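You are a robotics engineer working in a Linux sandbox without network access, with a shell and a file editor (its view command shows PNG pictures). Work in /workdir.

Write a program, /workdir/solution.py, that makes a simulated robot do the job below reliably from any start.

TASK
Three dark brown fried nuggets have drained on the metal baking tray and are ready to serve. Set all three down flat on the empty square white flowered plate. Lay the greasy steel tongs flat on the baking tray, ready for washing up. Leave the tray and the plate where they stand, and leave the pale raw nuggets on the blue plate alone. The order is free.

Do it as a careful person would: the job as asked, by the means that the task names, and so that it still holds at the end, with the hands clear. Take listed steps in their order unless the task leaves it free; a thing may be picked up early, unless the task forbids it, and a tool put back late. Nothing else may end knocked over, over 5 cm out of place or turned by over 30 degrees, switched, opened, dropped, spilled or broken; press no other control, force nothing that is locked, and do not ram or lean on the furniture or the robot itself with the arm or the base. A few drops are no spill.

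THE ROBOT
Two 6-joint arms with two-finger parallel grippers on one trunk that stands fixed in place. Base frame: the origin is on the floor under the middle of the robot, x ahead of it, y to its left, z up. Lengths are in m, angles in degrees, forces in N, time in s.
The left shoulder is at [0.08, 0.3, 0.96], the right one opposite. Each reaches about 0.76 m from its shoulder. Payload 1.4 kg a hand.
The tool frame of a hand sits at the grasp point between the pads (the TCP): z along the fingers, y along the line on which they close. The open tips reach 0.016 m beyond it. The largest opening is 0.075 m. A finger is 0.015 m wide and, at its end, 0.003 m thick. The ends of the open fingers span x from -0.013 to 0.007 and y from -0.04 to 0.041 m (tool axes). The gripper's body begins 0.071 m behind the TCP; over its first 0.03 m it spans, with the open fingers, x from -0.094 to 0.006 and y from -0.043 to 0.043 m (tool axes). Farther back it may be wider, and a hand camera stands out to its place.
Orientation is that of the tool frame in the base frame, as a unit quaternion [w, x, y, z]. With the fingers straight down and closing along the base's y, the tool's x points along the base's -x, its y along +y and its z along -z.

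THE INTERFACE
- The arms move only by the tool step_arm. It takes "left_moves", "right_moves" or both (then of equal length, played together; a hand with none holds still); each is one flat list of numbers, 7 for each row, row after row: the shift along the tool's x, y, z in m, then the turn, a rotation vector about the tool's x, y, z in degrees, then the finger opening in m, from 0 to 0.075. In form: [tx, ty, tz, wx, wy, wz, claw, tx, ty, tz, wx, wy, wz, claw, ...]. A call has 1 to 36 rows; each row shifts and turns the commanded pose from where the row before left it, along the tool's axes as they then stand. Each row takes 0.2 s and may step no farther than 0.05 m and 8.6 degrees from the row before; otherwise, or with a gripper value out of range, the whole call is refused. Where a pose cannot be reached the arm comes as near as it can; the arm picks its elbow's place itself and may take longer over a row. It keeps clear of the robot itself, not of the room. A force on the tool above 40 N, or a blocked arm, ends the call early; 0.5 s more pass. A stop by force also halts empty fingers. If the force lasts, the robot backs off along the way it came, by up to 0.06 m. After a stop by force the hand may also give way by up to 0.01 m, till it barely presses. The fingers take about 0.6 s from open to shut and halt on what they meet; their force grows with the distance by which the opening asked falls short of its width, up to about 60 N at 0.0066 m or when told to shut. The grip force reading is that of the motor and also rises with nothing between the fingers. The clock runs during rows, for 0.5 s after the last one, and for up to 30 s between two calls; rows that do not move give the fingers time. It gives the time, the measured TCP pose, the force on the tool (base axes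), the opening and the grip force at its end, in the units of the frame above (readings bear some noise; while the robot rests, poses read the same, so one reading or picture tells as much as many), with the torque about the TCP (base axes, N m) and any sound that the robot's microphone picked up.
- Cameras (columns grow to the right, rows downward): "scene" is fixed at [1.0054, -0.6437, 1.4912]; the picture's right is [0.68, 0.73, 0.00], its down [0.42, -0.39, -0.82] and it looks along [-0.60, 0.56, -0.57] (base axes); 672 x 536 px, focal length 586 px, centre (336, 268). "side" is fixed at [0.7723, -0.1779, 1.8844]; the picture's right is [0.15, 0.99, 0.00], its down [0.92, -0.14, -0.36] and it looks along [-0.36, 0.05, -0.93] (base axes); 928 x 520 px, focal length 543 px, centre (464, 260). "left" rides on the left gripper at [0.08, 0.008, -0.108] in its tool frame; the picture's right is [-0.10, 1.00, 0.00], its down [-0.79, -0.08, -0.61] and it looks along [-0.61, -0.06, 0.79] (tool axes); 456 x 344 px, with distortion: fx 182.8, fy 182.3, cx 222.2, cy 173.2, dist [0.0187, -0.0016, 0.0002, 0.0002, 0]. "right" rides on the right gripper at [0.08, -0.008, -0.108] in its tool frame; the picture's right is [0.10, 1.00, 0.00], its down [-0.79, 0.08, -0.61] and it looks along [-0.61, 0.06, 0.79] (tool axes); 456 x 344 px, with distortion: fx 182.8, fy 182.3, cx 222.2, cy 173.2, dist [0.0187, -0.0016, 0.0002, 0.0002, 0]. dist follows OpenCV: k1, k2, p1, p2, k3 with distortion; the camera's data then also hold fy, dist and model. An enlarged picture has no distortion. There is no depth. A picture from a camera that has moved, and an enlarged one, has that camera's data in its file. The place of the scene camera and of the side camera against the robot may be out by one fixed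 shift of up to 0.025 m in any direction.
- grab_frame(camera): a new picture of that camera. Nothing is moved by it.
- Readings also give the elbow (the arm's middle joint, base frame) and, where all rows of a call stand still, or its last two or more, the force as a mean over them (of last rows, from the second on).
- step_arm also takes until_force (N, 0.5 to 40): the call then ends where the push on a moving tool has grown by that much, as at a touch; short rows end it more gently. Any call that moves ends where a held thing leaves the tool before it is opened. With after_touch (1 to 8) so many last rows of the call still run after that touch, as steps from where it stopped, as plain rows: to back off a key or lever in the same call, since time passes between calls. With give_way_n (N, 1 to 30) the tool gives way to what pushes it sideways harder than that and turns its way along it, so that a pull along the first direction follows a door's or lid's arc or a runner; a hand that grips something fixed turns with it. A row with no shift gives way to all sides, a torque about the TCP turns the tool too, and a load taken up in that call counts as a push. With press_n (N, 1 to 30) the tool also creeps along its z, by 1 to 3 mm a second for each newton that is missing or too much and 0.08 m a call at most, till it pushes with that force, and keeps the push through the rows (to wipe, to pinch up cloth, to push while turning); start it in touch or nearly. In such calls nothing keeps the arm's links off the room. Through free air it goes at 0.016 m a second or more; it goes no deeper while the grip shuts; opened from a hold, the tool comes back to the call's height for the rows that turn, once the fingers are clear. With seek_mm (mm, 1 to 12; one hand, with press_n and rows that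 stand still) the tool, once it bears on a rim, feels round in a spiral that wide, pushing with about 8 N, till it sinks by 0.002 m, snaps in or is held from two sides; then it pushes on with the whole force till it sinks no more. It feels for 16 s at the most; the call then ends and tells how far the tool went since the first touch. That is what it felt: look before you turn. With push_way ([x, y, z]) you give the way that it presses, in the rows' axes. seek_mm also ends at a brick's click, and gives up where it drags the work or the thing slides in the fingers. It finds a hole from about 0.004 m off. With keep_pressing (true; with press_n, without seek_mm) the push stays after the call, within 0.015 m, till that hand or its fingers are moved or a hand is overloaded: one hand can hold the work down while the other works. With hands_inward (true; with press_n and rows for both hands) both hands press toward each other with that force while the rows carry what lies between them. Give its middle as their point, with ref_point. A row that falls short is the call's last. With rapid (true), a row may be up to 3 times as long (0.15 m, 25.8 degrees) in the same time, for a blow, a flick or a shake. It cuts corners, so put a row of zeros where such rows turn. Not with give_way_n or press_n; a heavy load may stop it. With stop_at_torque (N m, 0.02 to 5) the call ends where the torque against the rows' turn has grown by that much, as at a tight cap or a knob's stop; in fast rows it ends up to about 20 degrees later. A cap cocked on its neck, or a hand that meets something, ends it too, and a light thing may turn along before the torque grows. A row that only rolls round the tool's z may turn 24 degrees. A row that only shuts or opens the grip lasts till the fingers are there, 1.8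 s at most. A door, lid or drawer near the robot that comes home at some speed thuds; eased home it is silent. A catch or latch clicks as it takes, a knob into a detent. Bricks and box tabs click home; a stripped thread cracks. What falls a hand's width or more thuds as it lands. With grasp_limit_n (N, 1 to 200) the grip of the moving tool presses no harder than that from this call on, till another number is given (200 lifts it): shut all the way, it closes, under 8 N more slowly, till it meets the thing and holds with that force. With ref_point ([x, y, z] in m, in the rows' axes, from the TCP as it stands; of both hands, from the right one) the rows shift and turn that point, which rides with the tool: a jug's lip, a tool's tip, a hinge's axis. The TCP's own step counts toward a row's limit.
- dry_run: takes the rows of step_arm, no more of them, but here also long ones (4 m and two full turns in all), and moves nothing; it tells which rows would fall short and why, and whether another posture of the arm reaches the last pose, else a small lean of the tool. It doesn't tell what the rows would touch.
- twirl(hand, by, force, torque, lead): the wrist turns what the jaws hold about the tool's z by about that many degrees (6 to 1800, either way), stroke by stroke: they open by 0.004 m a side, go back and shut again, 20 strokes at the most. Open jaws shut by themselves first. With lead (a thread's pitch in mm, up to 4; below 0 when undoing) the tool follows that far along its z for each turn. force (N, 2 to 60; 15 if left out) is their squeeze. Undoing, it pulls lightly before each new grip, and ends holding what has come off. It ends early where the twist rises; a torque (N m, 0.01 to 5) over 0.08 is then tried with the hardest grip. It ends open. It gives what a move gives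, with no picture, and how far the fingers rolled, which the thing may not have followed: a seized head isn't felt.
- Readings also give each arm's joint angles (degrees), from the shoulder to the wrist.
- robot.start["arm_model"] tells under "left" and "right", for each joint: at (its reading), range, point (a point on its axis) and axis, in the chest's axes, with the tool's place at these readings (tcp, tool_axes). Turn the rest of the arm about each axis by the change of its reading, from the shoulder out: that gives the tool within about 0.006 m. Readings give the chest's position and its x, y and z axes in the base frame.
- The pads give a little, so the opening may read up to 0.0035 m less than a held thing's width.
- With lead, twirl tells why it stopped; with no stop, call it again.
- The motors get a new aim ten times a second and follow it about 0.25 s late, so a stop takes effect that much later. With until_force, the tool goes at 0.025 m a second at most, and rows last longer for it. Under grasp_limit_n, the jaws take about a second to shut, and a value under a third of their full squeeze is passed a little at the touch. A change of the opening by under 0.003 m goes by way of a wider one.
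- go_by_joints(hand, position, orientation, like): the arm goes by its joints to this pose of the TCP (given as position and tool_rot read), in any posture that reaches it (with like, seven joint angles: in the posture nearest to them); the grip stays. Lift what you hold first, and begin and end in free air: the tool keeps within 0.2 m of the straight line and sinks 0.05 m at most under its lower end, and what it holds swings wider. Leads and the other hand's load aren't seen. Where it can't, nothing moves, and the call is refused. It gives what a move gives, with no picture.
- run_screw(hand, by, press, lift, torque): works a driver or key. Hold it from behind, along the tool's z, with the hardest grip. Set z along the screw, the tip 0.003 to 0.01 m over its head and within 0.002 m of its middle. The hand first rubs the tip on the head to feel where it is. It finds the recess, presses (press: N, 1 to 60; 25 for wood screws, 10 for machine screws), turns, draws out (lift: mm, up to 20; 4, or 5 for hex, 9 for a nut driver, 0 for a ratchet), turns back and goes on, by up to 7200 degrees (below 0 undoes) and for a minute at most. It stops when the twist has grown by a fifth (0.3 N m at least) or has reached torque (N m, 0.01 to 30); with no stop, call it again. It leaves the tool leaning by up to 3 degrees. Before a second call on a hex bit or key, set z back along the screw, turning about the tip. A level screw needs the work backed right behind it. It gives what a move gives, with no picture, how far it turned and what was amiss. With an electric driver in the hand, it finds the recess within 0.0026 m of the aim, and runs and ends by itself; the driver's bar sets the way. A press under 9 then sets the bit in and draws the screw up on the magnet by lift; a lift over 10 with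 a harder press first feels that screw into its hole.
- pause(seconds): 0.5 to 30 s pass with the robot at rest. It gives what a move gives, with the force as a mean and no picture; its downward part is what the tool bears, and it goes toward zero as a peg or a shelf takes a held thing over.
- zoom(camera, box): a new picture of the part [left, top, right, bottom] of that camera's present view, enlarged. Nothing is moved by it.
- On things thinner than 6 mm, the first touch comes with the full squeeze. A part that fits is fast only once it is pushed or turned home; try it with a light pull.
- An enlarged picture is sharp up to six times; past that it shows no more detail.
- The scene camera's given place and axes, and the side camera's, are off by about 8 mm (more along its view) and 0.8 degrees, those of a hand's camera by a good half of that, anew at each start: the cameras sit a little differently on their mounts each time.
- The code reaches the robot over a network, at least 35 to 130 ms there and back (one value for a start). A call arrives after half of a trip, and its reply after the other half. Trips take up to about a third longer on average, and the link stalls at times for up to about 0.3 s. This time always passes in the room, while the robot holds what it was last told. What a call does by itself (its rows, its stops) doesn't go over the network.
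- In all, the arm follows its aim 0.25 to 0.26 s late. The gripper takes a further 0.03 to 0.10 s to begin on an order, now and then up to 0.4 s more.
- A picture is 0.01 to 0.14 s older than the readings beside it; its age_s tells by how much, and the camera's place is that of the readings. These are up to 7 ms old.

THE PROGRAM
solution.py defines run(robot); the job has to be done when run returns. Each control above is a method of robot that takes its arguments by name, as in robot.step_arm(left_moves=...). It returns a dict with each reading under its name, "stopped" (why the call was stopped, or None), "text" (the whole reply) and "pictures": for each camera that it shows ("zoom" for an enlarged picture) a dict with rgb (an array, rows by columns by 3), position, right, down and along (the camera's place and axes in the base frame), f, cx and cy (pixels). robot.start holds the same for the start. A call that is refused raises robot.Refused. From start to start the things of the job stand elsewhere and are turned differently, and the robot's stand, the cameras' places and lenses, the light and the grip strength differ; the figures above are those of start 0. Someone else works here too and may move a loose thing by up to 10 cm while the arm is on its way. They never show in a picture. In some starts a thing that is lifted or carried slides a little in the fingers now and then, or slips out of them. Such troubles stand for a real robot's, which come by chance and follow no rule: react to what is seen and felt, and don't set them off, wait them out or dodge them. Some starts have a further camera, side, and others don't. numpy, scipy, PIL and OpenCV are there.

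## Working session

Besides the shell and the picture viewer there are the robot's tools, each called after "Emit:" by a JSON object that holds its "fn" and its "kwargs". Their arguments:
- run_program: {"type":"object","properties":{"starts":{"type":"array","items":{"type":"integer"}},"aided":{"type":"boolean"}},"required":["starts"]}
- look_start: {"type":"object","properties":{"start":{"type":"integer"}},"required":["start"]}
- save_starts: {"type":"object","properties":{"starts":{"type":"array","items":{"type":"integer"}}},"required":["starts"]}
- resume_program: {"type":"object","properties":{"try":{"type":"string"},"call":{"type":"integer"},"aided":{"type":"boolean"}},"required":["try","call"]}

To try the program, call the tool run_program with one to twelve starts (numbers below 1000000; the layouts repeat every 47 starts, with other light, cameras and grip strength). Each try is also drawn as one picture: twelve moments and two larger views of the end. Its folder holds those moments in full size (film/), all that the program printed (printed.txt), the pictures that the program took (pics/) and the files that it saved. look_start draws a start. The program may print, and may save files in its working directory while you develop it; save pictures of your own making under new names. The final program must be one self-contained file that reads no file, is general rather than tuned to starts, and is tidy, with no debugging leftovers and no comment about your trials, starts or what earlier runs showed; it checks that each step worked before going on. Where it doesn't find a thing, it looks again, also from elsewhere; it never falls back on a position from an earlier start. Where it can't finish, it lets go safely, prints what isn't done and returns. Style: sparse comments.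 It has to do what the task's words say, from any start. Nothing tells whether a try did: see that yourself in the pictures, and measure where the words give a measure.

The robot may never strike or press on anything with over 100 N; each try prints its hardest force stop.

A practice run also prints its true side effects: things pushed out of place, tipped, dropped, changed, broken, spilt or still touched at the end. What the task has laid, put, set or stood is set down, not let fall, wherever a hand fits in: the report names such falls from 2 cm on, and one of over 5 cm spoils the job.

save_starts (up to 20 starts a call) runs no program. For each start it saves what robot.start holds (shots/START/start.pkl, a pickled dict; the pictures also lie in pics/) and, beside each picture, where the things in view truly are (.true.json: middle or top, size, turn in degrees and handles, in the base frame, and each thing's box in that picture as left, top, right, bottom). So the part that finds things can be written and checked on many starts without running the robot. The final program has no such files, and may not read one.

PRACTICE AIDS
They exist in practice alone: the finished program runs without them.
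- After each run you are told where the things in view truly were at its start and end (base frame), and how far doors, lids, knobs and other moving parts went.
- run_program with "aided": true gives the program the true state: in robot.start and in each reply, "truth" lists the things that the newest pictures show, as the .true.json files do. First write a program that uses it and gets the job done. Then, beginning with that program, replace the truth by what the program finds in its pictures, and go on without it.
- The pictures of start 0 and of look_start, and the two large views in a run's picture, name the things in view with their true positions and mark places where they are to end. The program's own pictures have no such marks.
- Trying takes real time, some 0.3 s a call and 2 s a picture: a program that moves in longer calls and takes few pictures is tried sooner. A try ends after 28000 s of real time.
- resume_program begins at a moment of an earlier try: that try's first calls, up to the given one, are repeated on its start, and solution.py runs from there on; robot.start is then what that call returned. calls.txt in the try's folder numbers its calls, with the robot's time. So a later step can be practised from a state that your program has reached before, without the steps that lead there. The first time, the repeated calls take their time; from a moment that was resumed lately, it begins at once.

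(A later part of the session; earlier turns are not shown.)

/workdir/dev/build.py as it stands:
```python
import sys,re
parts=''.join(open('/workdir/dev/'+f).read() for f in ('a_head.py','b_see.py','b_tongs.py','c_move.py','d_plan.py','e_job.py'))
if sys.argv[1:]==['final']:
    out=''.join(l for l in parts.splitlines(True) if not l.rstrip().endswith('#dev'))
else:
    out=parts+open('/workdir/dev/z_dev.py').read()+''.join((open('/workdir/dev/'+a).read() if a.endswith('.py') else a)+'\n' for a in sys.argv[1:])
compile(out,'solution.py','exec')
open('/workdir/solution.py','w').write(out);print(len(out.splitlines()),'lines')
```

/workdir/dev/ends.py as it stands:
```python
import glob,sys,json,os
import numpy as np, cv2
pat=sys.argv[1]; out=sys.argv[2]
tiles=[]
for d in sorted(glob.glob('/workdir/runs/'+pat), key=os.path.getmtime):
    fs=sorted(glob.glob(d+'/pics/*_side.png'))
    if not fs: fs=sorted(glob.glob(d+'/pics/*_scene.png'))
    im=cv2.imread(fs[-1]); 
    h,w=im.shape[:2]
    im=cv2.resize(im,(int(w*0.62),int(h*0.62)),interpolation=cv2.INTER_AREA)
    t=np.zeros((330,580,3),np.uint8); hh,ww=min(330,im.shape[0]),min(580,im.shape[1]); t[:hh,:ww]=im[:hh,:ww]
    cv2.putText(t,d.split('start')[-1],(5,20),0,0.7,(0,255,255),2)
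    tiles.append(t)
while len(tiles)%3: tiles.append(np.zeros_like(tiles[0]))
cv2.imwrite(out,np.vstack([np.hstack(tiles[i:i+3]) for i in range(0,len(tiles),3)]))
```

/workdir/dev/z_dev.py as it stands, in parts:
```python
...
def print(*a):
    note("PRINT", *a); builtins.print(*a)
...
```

Emit:
{"fn": "run_program", "kwargs": {"starts": [907420,560985,9912,525112,482051,476067], "aided": true}}

```text
start 907420: the program ran to its end; ended at 320 s after 265 calls; force stops 0; side effects: none; picture: runs/037_start907420/film.png
truly, at the start (base frame, m): fried chicken nugget middle [0.54, -0.18, 0.934], turned -90.0 degrees; nugget plate top [0.655, -0.41, 0.919], turned -90.0 degrees; fried chicken nugget middle [0.56, -0.08, 0.933], turned -90.0 degrees; fried chicken nugget middle [0.64, -0.15, 0.933], turned -90.0 degrees; tongs middle [0.766, 0.139, 0.928], turned 24.0 degrees; baking sheet top [0.65, -0.13, 0.918], turned 0.0 degrees; tea towel middle [0.649, 0.41, 0.917]; square flowered plate middle [0.655, -0.41, 0.929], turned -90.0 degrees; baking tray middle [0.65, -0.13, 0.923], turned 0.0 degrees; kitchen scale tare button middle [0.819, 0.275, 0.933], slid to -0.0 (shut 0.0, open 0.002); left cupboard door middle [0.572, 0.145, 0.513], turned to 0.0 degrees (shut 0.0, open 108.0)
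truly, at the end (base frame, m): fried chicken nugget middle [0.64, -0.463, 0.935], turned -172.0 degrees; nugget plate top [0.655, -0.411, 0.919], turned -90.0 degrees; fried chicken nugget middle [0.663, -0.356, 0.934], turned -171.0 degrees; fried chicken nugget middle [0.6, -0.399, 0.934], turned -116.0 degrees; tongs middle [0.643, -0.143, 0.932], turned -34.0 degrees; baking sheet top [0.641, -0.154, 0.918], turned -7.0 degrees; tea towel middle [0.649, 0.41, 0.917]; square flowered plate middle [0.655, -0.411, 0.929], turned -90.0 degrees
truly, parts that move: kitchen scale tare button slides from 0 (shut) to 2 (open) mm: -0 at the start, -0 to -0 on the way, -0 at the end; left cupboard door turns from 0 (shut) to 108 (open) degrees: 0 at the start, 0 to 0 on the way, 0 at the end; right cupboard door turns from 0 (shut) to 108 (open) degrees: 0 at the start, 0 to 0 on the way, 0 at the end
Setback: the tray has shifted
Done: the nuggets are on the plate and the tongs on the tray.

start 560985: the program ran to its end; ended at 240 s after 204 calls; force stops 0; side effects: none; picture: runs/037_start560985/film.png
truly, at the start (base frame, m): fried chicken nugget middle [0.49, -0.23, 0.934], turned -90.0 degrees; nugget plate top [0.605, -0.46, 0.919], turned -90.0 degrees; fried chicken nugget middle [0.51, -0.13, 0.933], turned -90.0 degrees; fried chicken nugget middle [0.59, -0.2, 0.933], turned -90.0 degrees; tongs middle [0.793, 0.063, 0.928], turned -175.0 degrees; baking sheet top [0.6, -0.18, 0.918], turned 0.0 degrees; tea towel middle [0.599, 0.36, 0.917]; baking tray middle [0.6, -0.18, 0.923], turned 0.0 degrees; square flowered plate middle [0.605, -0.46, 0.929], turned -90.0 degrees; kitchen scale tare button middle [0.769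, 0.225, 0.933], slid to -0.0 (shut 0.0, open 0.002); right cupboard door middle [0.522, -0.361, 0.513], turned to 0.0 degrees (shut 0.0, open 108.0); left cupboard door middle [0.522, 0.095, 0.513], turned to 0.0 degrees (shut 0.0, open 108.0); trivet middle [0.64, 0.67, 0.923], turned -90.0 degrees
truly, at the end (base frame, m): fried chicken nugget middle [0.61, -0.502, 0.935], turned -55.0 degrees; nugget plate top [0.605, -0.46, 0.919], turned -90.0 degrees; fried chicken nugget middle [0.573, -0.444, 0.934], turned 177.0 degrees; fried chicken nugget middle [0.653, -0.429, 0.934], turned -159.0 degrees; tongs middle [0.602, -0.204, 0.932], turned 155.0 degrees; baking sheet top [0.6, -0.18, 0.918], turned 0.0 degrees; square flowered plate middle [0.605, -0.46, 0.929], turned -90.0 degrees; tea towel middle [0.599, 0.36, 0.917]
truly, parts that move: kitchen scale tare button slides from 0 (shut) to 2 (open) mm: -0 at the start, -0 to -0 on the way, -0 at the end; right cupboard door turns from 0 (shut) to 108 (open) degrees: 0 at the start, 0 to 0 on the way, 0 at the end; left cupboard door turns from 0 (shut) to 108 (open) degrees: 0 at the start, 0 to 0 on the way, 0 at the end
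Done: the nuggets are on the plate and the tongs on the tray.

start 9912: the program ran to its end; ended at 223 s after 183 calls; force stops 0; side effects: none; picture: runs/037_start9912/film.png
truly, at the start (base frame, m): fried chicken nugget middle [0.54, -0.18, 0.934], turned -90.0 degrees; nugget plate top [0.655, -0.41, 0.919], turned -90.0 degrees; fried chicken nugget middle [0.56, -0.08, 0.933], turned -90.0 degrees; fried chicken nugget middle [0.64, -0.15, 0.933], turned -90.0 degrees; tongs middle [0.804, 0.079, 0.928], turned -7.0 degrees; baking sheet top [0.65, -0.13, 0.918], turned 0.0 degrees; tea towel middle [0.649, 0.41, 0.917]; square flowered plate middle [0.655, -0.41, 0.929], turned -90.0 degrees; baking tray middle [0.65, -0.13, 0.923], turned 0.0 degrees; kitchen scale tare button middle [0.819, 0.275, 0.933], slid to -0.0 (shut 0.0, open 0.002); left cupboard door middle [0.572, 0.145, 0.513], turned to 0.0 degrees (shut 0.0, open 108.0)
truly, at the end (base frame, m): fried chicken nugget middle [0.647, -0.458, 0.935], turned -54.0 degrees; nugget plate top [0.655, -0.41, 0.919], turned -90.0 degrees; fried chicken nugget middle [0.662, -0.358, 0.934], turned -160.0 degrees; fried chicken nugget middle [0.597, -0.387, 0.934], turned -109.0 degrees; tongs middle [0.643, -0.117, 0.932], turned -28.0 degrees; baking sheet top [0.65, -0.13, 0.918], turned 0.0 degrees; tea towel middle [0.649, 0.41, 0.917]; square flowered plate middle [0.655, -0.41, 0.929], turned -90.0 degrees
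truly, parts that move: kitchen scale tare button slides from 0 (shut) to 2 (open) mm: -0 at the start, -0 to -0 on the way, -0 at the end; left cupboard door turns from 0 (shut) to 108 (open) degrees: 0 at the start, 0 to 0 on the way, 0 at the end; right cupboard door turns from 0 (shut) to 108 (open) degrees: 0 at the start, 0 to 0 on the way, 0 at the end
Done: the nuggets are on the plate and the tongs on the tray.

start 525112: the program ran to its end; ended at 244 s after 195 calls; force stops 0; side effects: none; picture: runs/037_start525112/film.png
truly, at the start (base frame, m): fried chicken nugget middle [0.49, -0.03, 0.934], turned -90.0 degrees; nugget plate top [0.573, -0.29, 0.919], turned 177.0 degrees; fried chicken nugget middle [0.51, 0.07, 0.933], turned -90.0 degrees; fried chicken nugget middle [0.59, 0.0, 0.933], turned -90.0 degrees; tongs middle [0.595, 0.253, 0.928], turned -173.0 degrees; baking sheet top [0.6, 0.02, 0.918], turned 0.0 degrees; square flowered plate middle [0.573, -0.29, 0.929], turned 177.0 degrees; tea towel middle [0.599, 0.56, 0.917]; baking tray middle [0.6, 0.02, 0.923], turned 0.0 degrees; left cupboard door middle [0.522, 0.295, 0.513], turned to 0.0 degrees (shut 0.0, open 108.0); kitchen scale tare button middle [0.769, 0.425, 0.933], slid to -0.0 (shut 0.0, open 0.002)
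truly, at the end (base frame, m): fried chicken nugget middle [0.612, -0.325, 0.935], turned -152.0 degrees; nugget plate top [0.572, -0.29, 0.919], turned 177.0 degrees; fried chicken nugget middle [0.59, -0.251, 0.934], turned -113.0 degrees; fried chicken nugget middle [0.52, -0.314, 0.934], turned -104.0 degrees; tongs middle [0.604, 0.014, 0.932], turned 156.0 degrees; baking sheet top [0.6, 0.019, 0.918], turned 0.0 degrees; tea towel middle [0.599, 0.56, 0.917]; square flowered plate middle [0.572, -0.29, 0.929], turned 177.0 degrees
truly, parts that move: left cupboard door turns from 0 (shut) to 108 (open) degrees: 0 at the start, 0 to 0 on the way, 0 at the end; kitchen scale tare button slides from 0 (shut) to 2 (open) mm: -0 at the start, -0 to -0 on the way, -0 at the end; right cupboard door turns from 0 (shut) to 108 (open) degrees: 0 at the start, 0 to 0 on the way, 0 at the end
Done: the nuggets are on the plate and the tongs on the tray.

start 482051: the program ran to its end; ended at 337 s after 247 calls; force stops 0; side effects: none; picture: runs/037_start482051/film.png
truly, at the start (base frame, m): fried chicken nugget middle [0.49, 0.07, 0.934], turned -90.0 degrees; nugget plate top [0.605, -0.16, 0.919], turned -90.0 degrees; fried chicken nugget middle [0.51, 0.17, 0.933], turned -90.0 degrees; fried chicken nugget middle [0.59, 0.1, 0.933], turned -90.0 degrees; tongs middle [0.701, 0.378, 0.928], turned -156.0 degrees; baking sheet top [0.6, 0.12, 0.918], turned 0.0 degrees; square flowered plate middle [0.605, -0.16, 0.929], turned -90.0 degrees; baking tray middle [0.6, 0.12, 0.923], turned 0.0 degrees; left cupboard door middle [0.522, 0.395, 0.513], turned to 0.0 degrees (shut 0.0, open 108.0)
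truly, at the end (base frame, m): fried chicken nugget middle [0.64, -0.197, 0.935], turned -121.0 degrees; nugget plate top [0.606, -0.16, 0.919], turned -90.0 degrees; fried chicken nugget middle [0.611, -0.112, 0.934], turned -144.0 degrees; fried chicken nugget middle [0.561, -0.183, 0.934], turned -121.0 degrees; tongs middle [0.604, 0.113, 0.932], turned -156.0 degrees; baking sheet top [0.6, 0.12, 0.918], turned 0.0 degrees; tea towel middle [0.599, 0.66, 0.917]
truly, parts that move: left cupboard door turns from 0 (shut) to 108 (open) degrees: 0 at the start, 0 to 0 on the way, 0 at the end; right cupboard door turns from 0 (shut) to 108 (open) degrees: 0 at the start, 0 to 0 on the way, 0 at the end; kitchen scale tare button slides from 0 (shut) to 2 (open) mm: -0 at the start, -0 to -0 on the way, -0 at the end
Done: the nuggets are on the plate and the tongs on the tray.

start 476067: the program ran to its end; ended at 299 s after 238 calls; force stops 0; side effects: none; picture: runs/037_start476067/film.png
truly, at the start (base frame, m): fried chicken nugget middle [0.49, -0.13, 0.934], turned -90.0 degrees; nugget plate top [0.578, -0.417, 0.919], turned -82.0 degrees; fried chicken nugget middle [0.51, -0.03, 0.933], turned -90.0 degrees; fried chicken nugget middle [0.59, -0.1, 0.933], turned -90.0 degrees; tongs middle [0.66, 0.178, 0.928], turned -24.0 degrees; baking sheet top [0.6, -0.08, 0.918], turned 0.0 degrees; tea towel middle [0.599, 0.46, 0.917]; square flowered plate middle [0.578, -0.417, 0.929], turned -82.0 degrees; baking tray middle [0.6, -0.08, 0.923], turned 0.0 degrees; kitchen scale tare button middle [0.769, 0.325, 0.933], slid to -0.0 (shut 0.0, open 0.002); left cupboard door middle [0.522, 0.195, 0.513], turned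 to 0.0 degrees (shut 0.0, open 108.0); right cupboard door middle [0.522, -0.261, 0.513], turned to 0.0 degrees (shut 0.0, open 108.0)
truly, at the end (base frame, m): fried chicken nugget middle [0.634, -0.434, 0.935], turned -177.0 degrees; nugget plate top [0.58, -0.419, 0.919], turned -82.0 degrees; fried chicken nugget middle [0.559, -0.444, 0.934], turned -135.0 degrees; fried chicken nugget middle [0.589, -0.369, 0.934], turned -102.0 degrees; tongs middle [0.603, -0.058, 0.932], turned -26.0 degrees; baking sheet top [0.6, -0.08, 0.918], turned 0.0 degrees; square flowered plate middle [0.58, -0.419, 0.929], turned -82.0 degrees; tea towel middle [0.599, 0.46, 0.917]
truly, parts that move: kitchen scale tare button slides from 0 (shut) to 2 (open) mm: -0 at the start, -0 to -0 on the way, -0 at the end; left cupboard door turns from 0 (shut) to 108 (open) degrees: 0 at the start, 0 to 0 on the way, 0 at the end; right cupboard door turns from 0 (shut) to 108 (open) degrees: 0 at the start, 0 to 0 on the way, 0 at the end
Setback: the tongs have slid in the fingers
Done: the nuggets are on the plate and the tongs on the tray.
```

```bash
cd /workdir/dev; python3 build.py final; cp ../solution.py final_038.py; diff final_032.py ../solution.py; awk 'length>120' ../solution.py
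```

```text
1358 lines
3a4
> from contextlib import suppress
708c709,713
<         self.grip(opening, 1.0)
---
>         """Open and draw up. A stop by force halts the fingers, which are then told again."""
>         try:
>             self.grip(opening, 1.0)
>         except Setback:
>             self.grip(opening, 1.0)
1155,1160c1160,1164
<         except Setback:
<             if gap(arm.position, plan.place) > 0.018:
<                 arm.grip(0, 1.8)
<                 self.lost_hold = arm.width < 0.002
<                 if not self.lost_hold:
<                     self.put_back(arm, plan, *retreat)
---
>         except Exception:
>             for _ in range(3):
>                 if not self.lost_hold and gap([plan.pick, plan.place], arm.position).min() > 0.018:
>                     with suppress(Setback):
>                         self.put_back(arm, plan, *retreat)
1165a1170,1173
>         arm.grip(0, 1.8)
>         self.lost_hold = arm.width < 0.002
>         if self.lost_hold:
>             return
1335c1343
<             except (Setback, self.robot.Refused) as trouble:
---
>             except (Setback, self.robot.Refused, ValueError, cv2.error) as trouble:
```

Emit:
{"fn": "run_program", "kwargs": {"starts": [732456,275950,92480,399253,39903,555529,627327,32530,850301,649774,568683,584327]}}

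```text
start 732456: the program ran to its end; ended at 274 s after 177 calls; force stops 0; side effects: none; picture: runs/038_start732456/film.png
truly, at the start (base frame, m): fried chicken nugget middle [0.49, -0.13, 0.934], turned -90.0 degrees; nugget plate top [0.605, -0.36, 0.919], turned -90.0 degrees; fried chicken nugget middle [0.51, -0.03, 0.933], turned -90.0 degrees; fried chicken nugget middle [0.59, -0.1, 0.933], turned -90.0 degrees; tongs middle [0.612, 0.183, 0.927], turned 7.0 degrees; baking sheet top [0.6, -0.08, 0.918], turned 0.0 degrees; tea towel middle [0.599, 0.46, 0.917]; square flowered plate middle [0.605, -0.36, 0.929], turned -90.0 degrees; baking tray middle [0.6, -0.08, 0.923], turned 0.0 degrees; kitchen scale tare button middle [0.769, 0.325, 0.933], slid to -0.0 (shut 0.0, open 0.002); left cupboard door middle [0.522, 0.195, 0.513], turned to 0.0 degrees (shut 0.0, open 108.0); right cupboard door middle [0.522, -0.261, 0.513], turned to 0.0 degrees (shut 0.0, open 108.0)
truly, at the end (base frame, m): fried chicken nugget middle [0.613, -0.408, 0.935], turned -173.0 degrees; nugget plate top [0.605, -0.36, 0.919], turned -90.0 degrees; fried chicken nugget middle [0.64, -0.337, 0.934], turned -152.0 degrees; fried chicken nugget middle [0.554, -0.341, 0.934], turned -149.0 degrees; tongs middle [0.593, -0.054, 0.932], turned -23.0 degrees; baking sheet top [0.601, -0.08, 0.918], turned 0.0 degrees; tea towel middle [0.599, 0.46, 0.917]; square flowered plate middle [0.605, -0.36, 0.929], turned -90.0 degrees
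truly, parts that move: kitchen scale tare button slides from 0 (shut) to 2 (open) mm: -0 at the start, -0 to -0 on the way, -0 at the end; left cupboard door turns from 0 (shut) to 108 (open) degrees: 0 at the start, 0 to 0 on the way, 0 at the end; right cupboard door turns from 0 (shut) to 108 (open) degrees: 0 at the start, 0 to 0 on the way, 0 at the end
Setback: the right hand was stopped: stopped in row 3 (right hand): the held thing left the tool; the commanded pose is now the measured one
Done: the nuggets are on the plate and the tongs on the tray.

start 275950: the program ran to its end; ended at 235 s after 153 calls; force stops 0; side effects: none; picture: runs/038_start275950/film.png
truly, at the start (base frame, m): fried chicken nugget middle [0.49, -0.13, 0.934], turned -90.0 degrees; nugget plate top [0.605, -0.36, 0.919], turned -90.0 degrees; fried chicken nugget middle [0.51, -0.03, 0.933], turned -90.0 degrees; fried chicken nugget middle [0.59, -0.1, 0.933], turned -90.0 degrees; tongs middle [0.685, 0.203, 0.928], turned 163.0 degrees; baking sheet top [0.6, -0.08, 0.918], turned 0.0 degrees; tea towel middle [0.599, 0.46, 0.917]; square flowered plate middle [0.605, -0.36, 0.929], turned -90.0 degrees; baking tray middle [0.6, -0.08, 0.923], turned 0.0 degrees; kitchen scale tare button middle [0.769, 0.325, 0.933], slid to -0.0 (shut 0.0, open 0.002); left cupboard door middle [0.522, 0.195, 0.513], turned to 0.0 degrees (shut 0.0, open 108.0); right cupboard door middle [0.522, -0.261, 0.513], turned to 0.0 degrees (shut 0.0, open 108.0)
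truly, at the end (base frame, m): fried chicken nugget middle [0.628, -0.403, 0.935], turned -176.0 degrees; nugget plate top [0.605, -0.359, 0.919], turned -90.0 degrees; fried chicken nugget middle [0.631, -0.322, 0.934], turned -144.0 degrees; fried chicken nugget middle [0.559, -0.366, 0.934], turned -108.0 degrees; tongs middle [0.602, -0.112, 0.932], turned 156.0 degrees; baking sheet top [0.6, -0.08, 0.918], turned 0.0 degrees; tea towel middle [0.599, 0.46, 0.917]; square flowered plate middle [0.605, -0.359, 0.929], turned -90.0 degrees
truly, parts that move: kitchen scale tare button slides from 0 (shut) to 2 (open) mm: -0 at the start, -0 to -0 on the way, -0 at the end; left cupboard door turns from 0 (shut) to 108 (open) degrees: 0 at the start, 0 to 0 on the way, 0 at the end; right cupboard door turns from 0 (shut) to 108 (open) degrees: 0 at the start, 0 to 0 on the way, 0 at the end
Done: the nuggets are on the plate and the tongs on the tray.

start 92480: the program ran to its end; ended at 243 s after 153 calls; force stops 0; side effects: none; picture: runs/038_start92480/film.png
truly, at the start (base frame, m): fried chicken nugget middle [0.49, -0.08, 0.934], turned -90.0 degrees; nugget plate top [0.57, -0.338, 0.919], turned -86.0 degrees; fried chicken nugget middle [0.51, 0.02, 0.933], turned -90.0 degrees; fried chicken nugget middle [0.59, -0.05, 0.933], turned -90.0 degrees; tongs middle [0.649, 0.143, 0.928], turned 178.0 degrees; baking sheet top [0.6, -0.03, 0.918], turned 0.0 degrees; square flowered plate middle [0.57, -0.338, 0.929], turned -86.0 degrees; tea towel middle [0.599, 0.51, 0.917]; kitchen scale tare button middle [0.769, 0.375, 0.933], slid to -0.0 (shut 0.0, open 0.002); baking tray middle [0.6, -0.03, 0.923], turned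 0.0 degrees; left cupboard door middle [0.522, 0.245, 0.513], turned to 0.0 degrees (shut 0.0, open 108.0); right cupboard door middle [0.522, -0.211, 0.513], turned to 0.0 degrees (shut 0.0, open 108.0)
truly, at the end (base frame, m): fried chicken nugget middle [0.605, -0.368, 0.935], turned -158.0 degrees; nugget plate top [0.567, -0.336, 0.919], turned -86.0 degrees; fried chicken nugget middle [0.589, -0.295, 0.934], turned -117.0 degrees; fried chicken nugget middle [0.523, -0.356, 0.934], turned -110.0 degrees; tongs middle [0.601, -0.051, 0.932], turned 156.0 degrees; baking sheet top [0.6, -0.03, 0.918], turned 0.0 degrees; tea towel middle [0.599, 0.51, 0.917]; square flowered plate middle [0.567, -0.336, 0.929], turned -86.0 degrees
truly, parts that move: kitchen scale tare button slides from 0 (shut) to 2 (open) mm: -0 at the start, -0 to -0 on the way, -0 at the end; left cupboard door turns from 0 (shut) to 108 (open) degrees: 0 at the start, 0 to 0 on the way, 0 at the end; right cupboard door turns from 0 (shut) to 108 (open) degrees: 0 at the start, 0 to 0 on the way, 0 at the end
Done: the nuggets are on the plate and the tongs on the tray.

start 399253: the program ran to its end; ended at 249 s after 167 calls; force stops 0; side effects: none; picture: runs/038_start399253/film.png
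truly, at the start (base frame, m): fried chicken nugget middle [0.49, -0.18, 0.934], turned -90.0 degrees; nugget plate top [0.605, -0.41, 0.919], turned -90.0 degrees; fried chicken nugget middle [0.51, -0.08, 0.933], turned -90.0 degrees; fried chicken nugget middle [0.59, -0.15, 0.933], turned -90.0 degrees; tongs middle [0.778, 0.173, 0.928], turned 179.0 degrees; baking sheet top [0.6, -0.13, 0.918], turned 0.0 degrees; tea towel middle [0.599, 0.41, 0.917]; square flowered plate middle [0.605, -0.41, 0.929], turned -90.0 degrees; baking tray middle [0.6, -0.13, 0.923], turned 0.0 degrees; kitchen scale tare button middle [0.769, 0.275, 0.933], slid to -0.0 (shut 0.0, open 0.002); left cupboard door middle [0.522, 0.145, 0.513], turned to 0.0 degrees (shut 0.0, open 108.0); right cupboard door middle [0.522, -0.311, 0.513], turned to 0.0 degrees (shut 0.0, open 108.0)
truly, at the end (base frame, m): fried chicken nugget middle [0.627, -0.455, 0.935], turned 173.0 degrees; nugget plate top [0.605, -0.41, 0.919], turned -90.0 degrees; fried chicken nugget middle [0.566, -0.399, 0.934], turned -134.0 degrees; fried chicken nugget middle [0.632, -0.366, 0.934], turned -132.0 degrees; tongs middle [0.603, -0.164, 0.932], turned 156.0 degrees; baking sheet top [0.601, -0.129, 0.918], turned 0.0 degrees; square flowered plate middle [0.605, -0.41, 0.929], turned -90.0 degrees; tea towel middle [0.599, 0.41, 0.917]
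truly, parts that move: kitchen scale tare button slides from 0 (shut) to 2 (open) mm: -0 at the start, -0 to -0 on the way, -0 at the end; left cupboard door turns from 0 (shut) to 108 (open) degrees: 0 at the start, 0 to 0 on the way, 0 at the end; right cupboard door turns from 0 (shut) to 108 (open) degrees: 0 at the start, 0 to 0 on the way, 0 at the end
Done: the nuggets are on the plate and the tongs on the tray.

start 39903: the program ran to its end; ended at 514 s after 327 calls; force stops 0; side effects: none; picture: runs/038_start39903/film.png
truly, at the start (base frame, m): fried chicken nugget middle [0.39, -0.13, 0.934], turned -90.0 degrees; nugget plate top [0.488, -0.424, 0.919], turned -2.0 degrees; fried chicken nugget middle [0.41, -0.03, 0.933], turned -90.0 degrees; fried chicken nugget middle [0.49, -0.1, 0.933], turned -90.0 degrees; tongs middle [0.67, 0.15, 0.928], turned 23.0 degrees; baking sheet top [0.5, -0.08, 0.918], turned 0.0 degrees; tea towel middle [0.499, 0.46, 0.917]; square flowered plate middle [0.488, -0.424, 0.929], turned -2.0 degrees; kitchen scale tare button middle [0.669, 0.325, 0.933], slid to -0.0 (shut 0.0, open 0.002); baking tray middle [0.5, -0.08, 0.923], turned 0.0 degrees
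truly, at the end (base frame, m): fried chicken nugget middle [0.524, -0.46, 0.935], turned -161.0 degrees; nugget plate top [0.488, -0.424, 0.919], turned -2.0 degrees; fried chicken nugget middle [0.5, -0.384, 0.934], turned -131.0 degrees; fried chicken nugget middle [0.443, -0.447, 0.934], turned -113.0 degrees; tongs middle [0.505, -0.06, 0.932], turned -29.0 degrees; baking sheet top [0.501, -0.08, 0.918], turned 0.0 degrees; square flowered plate middle [0.488, -0.424, 0.929], turned -2.0 degrees; tea towel middle [0.499, 0.46, 0.917]; trivet middle [0.54, 0.77, 0.923], turned -90.0 degrees
truly, parts that move: kitchen scale tare button slides from 0 (shut) to 2 (open) mm: -0 at the start, -0 to -0 on the way, -0 at the end; right cupboard door turns from 0 (shut) to 108 (open) degrees: 0 at the start, 0 to 0 on the way, 0 at the end
Setback: the tongs have slid in the fingers
Setback: the tongs have slid in the fingers
Setback: the tongs have slid in the fingers
Done: the nuggets are on the plate and the tongs on the tray.

start 555529: the program ran to its end; ended at 242 s after 147 calls; force stops 0; side effects: none; picture: runs/038_start555529/film.png
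truly, at the start (base frame, m): fried chicken nugget middle [0.39, -0.13, 0.934], turned -90.0 degrees; nugget plate top [0.505, -0.36, 0.919], turned -90.0 degrees; fried chicken nugget middle [0.41, -0.03, 0.933], turned -90.0 degrees; fried chicken nugget middle [0.49, -0.1, 0.933], turned -90.0 degrees; tongs middle [0.658, 0.213, 0.928], turned -5.0 degrees; baking sheet top [0.5, -0.08, 0.918], turned 0.0 degrees; tea towel middle [0.499, 0.46, 0.917]; square flowered plate middle [0.505, -0.36, 0.929], turned -90.0 degrees; kitchen scale tare button middle [0.669, 0.325, 0.933], slid to -0.0 (shut 0.0, open 0.002); baking tray middle [0.5, -0.08, 0.923], turned 0.0 degrees
truly, at the end (base frame, m): fried chicken nugget middle [0.544, -0.39, 0.935], turned -146.0 degrees; nugget plate top [0.505, -0.36, 0.919], turned -90.0 degrees; fried chicken nugget middle [0.46, -0.378, 0.934], turned -118.0 degrees; fried chicken nugget middle [0.517, -0.315, 0.934], turned -108.0 degrees; tongs middle [0.502, -0.062, 0.932], turned -26.0 degrees; baking sheet top [0.501, -0.079, 0.918], turned 0.0 degrees; tea towel middle [0.499, 0.46, 0.917]; square flowered plate middle [0.505, -0.36, 0.929], turned -90.0 degrees; trivet middle [0.54, 0.77, 0.923], turned -90.0 degrees
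truly, parts that move: kitchen scale tare button slides from 0 (shut) to 2 (open) mm: -0 at the start, -0 to -0 on the way, -0 at the end; right cupboard door turns from 0 (shut) to 108 (open) degrees: 0 at the start, 0 to 0 on the way, 0 at the end
Done: the nuggets are on the plate and the tongs on the tray.

start 627327: the program ran to its end; ended at 241 s after 155 calls; force stops 0; side effects: none; picture: runs/038_start627327/film.png
truly, at the start (base frame, m): fried chicken nugget middle [0.49, -0.13, 0.934], turned -90.0 degrees; nugget plate top [0.578, -0.399, 0.919], turned 179.0 degrees; fried chicken nugget middle [0.51, -0.03, 0.933], turned -90.0 degrees; fried chicken nugget middle [0.59, -0.1, 0.933], turned -90.0 degrees; tongs middle [0.666, 0.193, 0.928], turned 168.0 degrees; baking sheet top [0.6, -0.08, 0.918], turned 0.0 degrees; tea towel middle [0.599, 0.46, 0.917]; square flowered plate middle [0.578, -0.399, 0.929], turned 179.0 degrees; baking tray middle [0.6, -0.08, 0.923], turned 0.0 degrees; kitchen scale tare button middle [0.769, 0.325, 0.933], slid to -0.0 (shut 0.0, open 0.002); left cupboard door middle [0.522, 0.195, 0.513], turned to 0.0 degrees (shut 0.0, open 108.0); right cupboard door middle [0.522, -0.261, 0.513], turned to 0.0 degrees (shut 0.0, open 108.0)
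truly, at the end (base frame, m): fried chicken nugget middle [0.606, -0.435, 0.935], turned -176.0 degrees; nugget plate top [0.58, -0.401, 0.919], turned 179.0 degrees; fried chicken nugget middle [0.623, -0.356, 0.934], turned -141.0 degrees; fried chicken nugget middle [0.538, -0.387, 0.934], turned -113.0 degrees; tongs middle [0.604, -0.101, 0.932], turned 156.0 degrees; baking sheet top [0.601, -0.079, 0.918], turned 0.0 degrees; square flowered plate middle [0.58, -0.401, 0.929], turned 179.0 degrees; tea towel middle [0.599, 0.46, 0.917]
truly, parts that move: kitchen scale tare button slides from 0 (shut) to 2 (open) mm: -0 at the start, -0 to -0 on the way, -0 at the end; left cupboard door turns from 0 (shut) to 108 (open) degrees: 0 at the start, 0 to 0 on the way, 0 at the end; right cupboard door turns from 0 (shut) to 108 (open) degrees: 0 at the start, 0 to 0 on the way, 0 at the end
Done: the nuggets are on the plate and the tongs on the tray.

start 32530: the program ran to its end; ended at 244 s after 163 calls; force stops 0; side effects: none; picture: runs/038_start32530/film.png
truly, at the start (base frame, m): fried chicken nugget middle [0.49, -0.13, 0.934], turned -90.0 degrees; nugget plate top [0.605, -0.36, 0.919], turned -90.0 degrees; fried chicken nugget middle [0.51, -0.03, 0.933], turned -90.0 degrees; fried chicken nugget middle [0.59, -0.1, 0.933], turned -90.0 degrees; tongs middle [0.736, 0.198, 0.928], turned -179.0 degrees; baking sheet top [0.6, -0.08, 0.918], turned 0.0 degrees; tea towel middle [0.599, 0.46, 0.917]; square flowered plate middle [0.605, -0.36, 0.929], turned -90.0 degrees; baking tray middle [0.6, -0.08, 0.923], turned 0.0 degrees; kitchen scale tare button middle [0.769, 0.325, 0.933], slid to -0.0 (shut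 0.0, open 0.002); left cupboard door middle [0.522, 0.195, 0.513], turned to 0.0 degrees (shut 0.0, open 108.0); right cupboard door middle [0.522, -0.261, 0.513], turned to 0.0 degrees (shut 0.0, open 108.0)
truly, at the end (base frame, m): fried chicken nugget middle [0.61, -0.405, 0.935], turned -177.0 degrees; nugget plate top [0.6, -0.36, 0.919], turned -88.0 degrees; fried chicken nugget middle [0.636, -0.337, 0.934], turned -162.0 degrees; fried chicken nugget middle [0.551, -0.346, 0.934], turned -137.0 degrees; tongs middle [0.601, -0.111, 0.932], turned 156.0 degrees; baking sheet top [0.6, -0.08, 0.918], turned 0.0 degrees; tea towel middle [0.599, 0.46, 0.917]; square flowered plate middle [0.6, -0.36, 0.929], turned -88.0 degrees
truly, parts that move: kitchen scale tare button slides from 0 (shut) to 2 (open) mm: -0 at the start, -0 to -0 on the way, -0 at the end; left cupboard door turns from 0 (shut) to 108 (open) degrees: 0 at the start, 0 to 0 on the way, 0 at the end; right cupboard door turns from 0 (shut) to 108 (open) degrees: 0 at the start, 0 to 0 on the way, 0 at the end
Done: the nuggets are on the plate and the tongs on the tray.

start 850301: the program ran to its end; ended at 334 s after 199 calls; force stops 0; side effects: none; picture: runs/038_start850301/film.png
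truly, at the start (base frame, m): fried chicken nugget middle [0.49, 0.07, 0.934], turned -90.0 degrees; nugget plate top [0.574, -0.19, 0.919], turned -180.0 degrees; fried chicken nugget middle [0.51, 0.17, 0.933], turned -90.0 degrees; fried chicken nugget middle [0.59, 0.1, 0.933], turned -90.0 degrees; tongs middle [0.672, 0.351, 0.928], turned 26.0 degrees; baking sheet top [0.6, 0.12, 0.918], turned 0.0 degrees; square flowered plate middle [0.574, -0.19, 0.929], turned -180.0 degrees; baking tray middle [0.6, 0.12, 0.923], turned 0.0 degrees; left cupboard door middle [0.522, 0.395, 0.513], turned to 0.0 degrees (shut 0.0, open 108.0)
truly, at the end (base frame, m): fried chicken nugget middle [0.621, -0.225, 0.935], turned -122.0 degrees; nugget plate top [0.574, -0.19, 0.919], turned -180.0 degrees; fried chicken nugget middle [0.589, -0.145, 0.934], turned 13.0 degrees; fried chicken nugget middle [0.539, -0.213, 0.934], turned -126.0 degrees; tongs middle [0.602, 0.14, 0.932], turned -22.0 degrees; baking sheet top [0.6, 0.12, 0.918], turned 0.0 degrees; tea towel middle [0.599, 0.66, 0.917]
truly, parts that move: left cupboard door turns from 0 (shut) to 108 (open) degrees: 0 at the start, 0 to 0 on the way, 0 at the end; right cupboard door turns from 0 (shut) to 108 (open) degrees: 0 at the start, 0 to 0 on the way, 0 at the end; kitchen scale tare button slides from 0 (shut) to 2 (open) mm: -0 at the start, -0 to -0 on the way, -0 at the end
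Done: the nuggets are on the plate and the tongs on the tray.

start 649774: the program ran to its end; ended at 293 s after 189 calls; force stops 0; side effects: none; picture: runs/038_start649774/film.png
truly, at the start (base frame, m): fried chicken nugget middle [0.49, -0.03, 0.934], turned -90.0 degrees; nugget plate top [0.605, -0.26, 0.919], turned -90.0 degrees; fried chicken nugget middle [0.51, 0.07, 0.933], turned -90.0 degrees; fried chicken nugget middle [0.59, 0.0, 0.933], turned -90.0 degrees; tongs middle [0.629, 0.271, 0.928], turned 14.0 degrees; baking sheet top [0.6, 0.02, 0.918], turned 0.0 degrees; square flowered plate middle [0.605, -0.26, 0.929], turned -90.0 degrees; tea towel middle [0.599, 0.56, 0.917]; baking tray middle [0.6, 0.02, 0.923], turned 0.0 degrees; left cupboard door middle [0.522, 0.295, 0.513], turned to 0.0 degrees (shut 0.0, open 108.0); kitchen scale tare button middle [0.769, 0.425, 0.933], slid to -0.0 (shut 0.0, open 0.002)
truly, at the end (base frame, m): fried chicken nugget middle [0.644, -0.286, 0.935], turned -161.0 degrees; nugget plate top [0.606, -0.26, 0.919], turned -90.0 degrees; fried chicken nugget middle [0.567, -0.283, 0.934], turned -118.0 degrees; fried chicken nugget middle [0.598, -0.215, 0.934], turned -159.0 degrees; tongs middle [0.598, 0.043, 0.932], turned -25.0 degrees; baking sheet top [0.6, 0.02, 0.918], turned 0.0 degrees; tea towel middle [0.599, 0.56, 0.917]
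truly, parts that move: left cupboard door turns from 0 (shut) to 108 (open) degrees: 0 at the start, 0 to 0 on the way, 0 at the end; kitchen scale tare button slides from 0 (shut) to 2 (open) mm: -0 at the start, -0 to -0 on the way, -0 at the end; right cupboard door turns from 0 (shut) to 108 (open) degrees: 0 at the start, 0 to 0 on the way, 0 at the end
Done: the nuggets are on the plate and the tongs on the tray.

start 568683: the program ran to its end; ended at 235 s after 154 calls; force stops 0; side effects: none; picture: runs/038_start568683/film.png
truly, at the start (base frame, m): fried chicken nugget middle [0.39, -0.13, 0.934], turned -90.0 degrees; nugget plate top [0.49, -0.359, 0.919], turned -1.0 degrees; fried chicken nugget middle [0.41, -0.03, 0.933], turned -90.0 degrees; fried chicken nugget middle [0.49, -0.1, 0.933], turned -90.0 degrees; tongs middle [0.605, 0.229, 0.928], turned 4.0 degrees; baking sheet top [0.5, -0.08, 0.918], turned 0.0 degrees; tea towel middle [0.499, 0.46, 0.917]; square flowered plate middle [0.49, -0.359, 0.929], turned -1.0 degrees; kitchen scale tare button middle [0.669, 0.325, 0.933], slid to -0.0 (shut 0.0, open 0.002); baking tray middle [0.5, -0.08, 0.923], turned 0.0 degrees
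truly, at the end (base frame, m): fried chicken nugget middle [0.528, -0.387, 0.935], turned -154.0 degrees; nugget plate top [0.492, -0.361, 0.919], turned -2.0 degrees; fried chicken nugget middle [0.452, -0.387, 0.934], turned -144.0 degrees; fried chicken nugget middle [0.497, -0.314, 0.934], turned -98.0 degrees; tongs middle [0.502, -0.058, 0.932], turned -24.0 degrees; baking sheet top [0.5, -0.08, 0.918], turned 0.0 degrees; tea towel middle [0.499, 0.46, 0.917]; square flowered plate middle [0.492, -0.361, 0.929], turned -2.0 degrees; trivet middle [0.54, 0.77, 0.923], turned -90.0 degrees
truly, parts that move: kitchen scale tare button slides from 0 (shut) to 2 (open) mm: -0 at the start, -0 to -0 on the way, -0 at the end; right cupboard door turns from 0 (shut) to 108 (open) degrees: 0 at the start, 0 to 0 on the way, 0 at the end
Done: the nuggets are on the plate and the tongs on the tray.

start 584327: the program ran to its end; ended at 245 s after 148 calls; force stops 0; side effects: none; picture: runs/038_start584327/film.png
truly, at the start (base frame, m): fried chicken nugget middle [0.49, -0.03, 0.934], turned -90.0 degrees; nugget plate top [0.605, -0.26, 0.919], turned -90.0 degrees; fried chicken nugget middle [0.51, 0.07, 0.933], turned -90.0 degrees; fried chicken nugget middle [0.59, 0.0, 0.933], turned -90.0 degrees; tongs middle [0.687, 0.205, 0.928], turned 1.0 degrees; baking sheet top [0.6, 0.02, 0.918], turned 0.0 degrees; square flowered plate middle [0.605, -0.26, 0.929], turned -90.0 degrees; tea towel middle [0.599, 0.56, 0.917]; baking tray middle [0.6, 0.02, 0.923], turned 0.0 degrees; left cupboard door middle [0.522, 0.295, 0.513], turned to 0.0 degrees (shut 0.0, open 108.0); kitchen scale tare button middle [0.769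, 0.425, 0.933], slid to -0.0 (shut 0.0, open 0.002)
truly, at the end (base frame, m): fried chicken nugget middle [0.638, -0.303, 0.935], turned -163.0 degrees; nugget plate top [0.606, -0.26, 0.919], turned -90.0 degrees; fried chicken nugget middle [0.628, -0.212, 0.934], turned -120.0 degrees; fried chicken nugget middle [0.561, -0.266, 0.934], turned -102.0 degrees; tongs middle [0.595, 0.039, 0.932], turned -24.0 degrees; baking sheet top [0.6, 0.02, 0.918], turned 0.0 degrees; tea towel middle [0.599, 0.56, 0.917]
truly, parts that move: left cupboard door turns from 0 (shut) to 108 (open) degrees: 0 at the start, 0 to 0 on the way, 0 at the end; kitchen scale tare button slides from 0 (shut) to 2 (open) mm: -0 at the start, -0 to -0 on the way, -0 at the end; right cupboard door turns from 0 (shut) to 108 (open) degrees: 0 at the start, 0 to 0 on the way, 0 at the end
Done: the nuggets are on the plate and the tongs on the tray.
```

```bash
cd /workdir; python3 dev/ends.py '038_*' /tmp/e.png; python3 - <<'E'
import cv2,numpy as np,glob,re
cv2.imwrite('/tmp/ends038.png',cv2.resize(cv2.imread('/tmp/e.png'),None,fx=.7,fy=.7,interpolation=cv2.INTER_AREA))
d='/workdir/runs/038_start39903/pics/'
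fs=sorted(f.split('/')[-1] for f in glob.glob(d+'*.png'))
print(' '.join(f[:-4] for f in fs[12:]))
# the last two hand pictures before each fresh search for the tongs
tiles=[]
for i,f in enumerate(fs):
    if 'zoom' in f and i>20:
        left=[g for g in fs[:i] if 'left' in g][-2:]
        tiles.append(np.vstack([cv2.putText(cv2.resize(cv2.imread(d+g),None,fx=.7,fy=.7),g[:3],(4,18),0,.6,(0,0,255),2) for g in left]))
cv2.imwrite('/tmp/slid.png',np.hstack(tiles))
E
```

```text
077_right 094_side 104_side 105_side 106_zoom 108_scene 109_zoom 113_side 114_zoom 116_scene 117_zoom 118_left 119_zoom 126_left 129_left 140_left 144_left 146_side 147_left 149_side 150_left 152_side 153_left 155_side 156_left 158_side 159_left 175_side 176_zoom 177_scene 178_zoom 186_left 188_left 199_left 204_left 206_side 207_left 209_side 210_left 213_side 214_left 216_side 217_left 219_side 220_left 237_side 238_zoom 239_scene 240_zoom 244_left 246_left 258_left 261_left 263_side 264_left 266_side 267_left 269_side 270_left 273_side 274_left 290_side 291_zoom 292_scene 293_zoom 299_left 302_left 313_left 318_left 320_side 321_left 323_side 324_left 326_side 327_left 329_side 330_left 333_side 334_left 336_side 337_left 339_side 340_left 342_side 343_left 345_side 346_left 348_side 349_left 351_side 352_left 354_side 355_left 357_side 365_side 366_zoom 367_sideTraceback (most recent call last):
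  File "<stdin>", line 12, in <module>
    return _nx.concatenate(arrs, 1, dtype=dtype, casting=casting)
           ~~~~~~~~~~~~~~~^^^^^^^^^^^^^^^^^^^^^^^^^^^^^^^^^^^^^^^
ValueError: all the input array dimensions except for the concatenation axis must match exactly, but along dimension 0, the array at index 0 has size 241 and the array at index 1 has size 482
```

View /tmp/ends038.png

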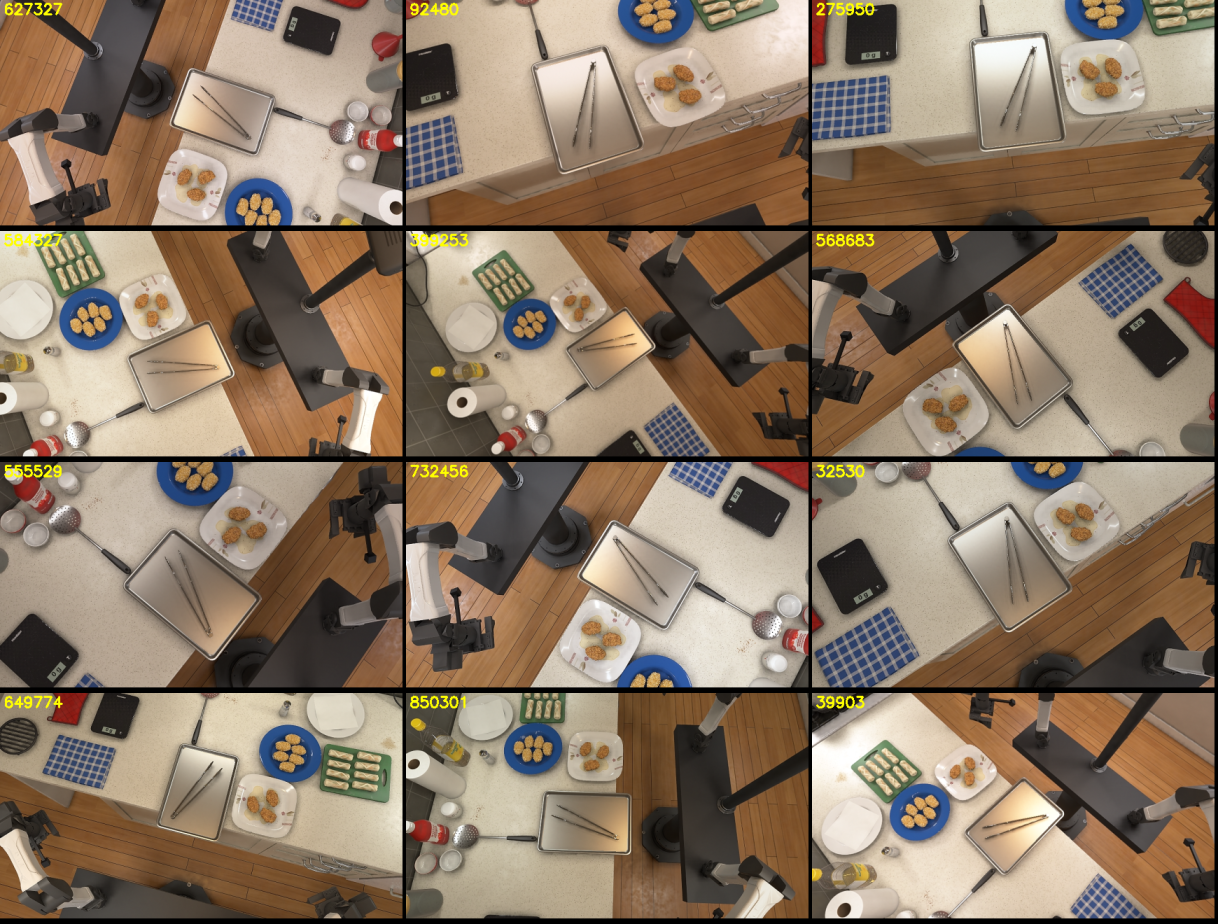

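View /tmp/slid.png

```text
The path /tmp/slid.png does not exist. Please provide a valid path.
```

```bash
cd /workdir; python3 - <<'E'
import cv2,numpy as np
d='/workdir/runs/038_start39903/pics/'
rows=[[156,217,270],[159,220,274]]
cv2.imwrite('/tmp/slid.png',np.vstack([np.hstack([cv2.putText(cv2.resize(cv2.imread(d+'%d_left.png'%g)[:230,90:370],None,fx=1.3,fy=1.3),str(g),(4,18),0,.6,(0,0,255),2) for g in r]) for r in rows]))
E
```

```text
(no output)
```

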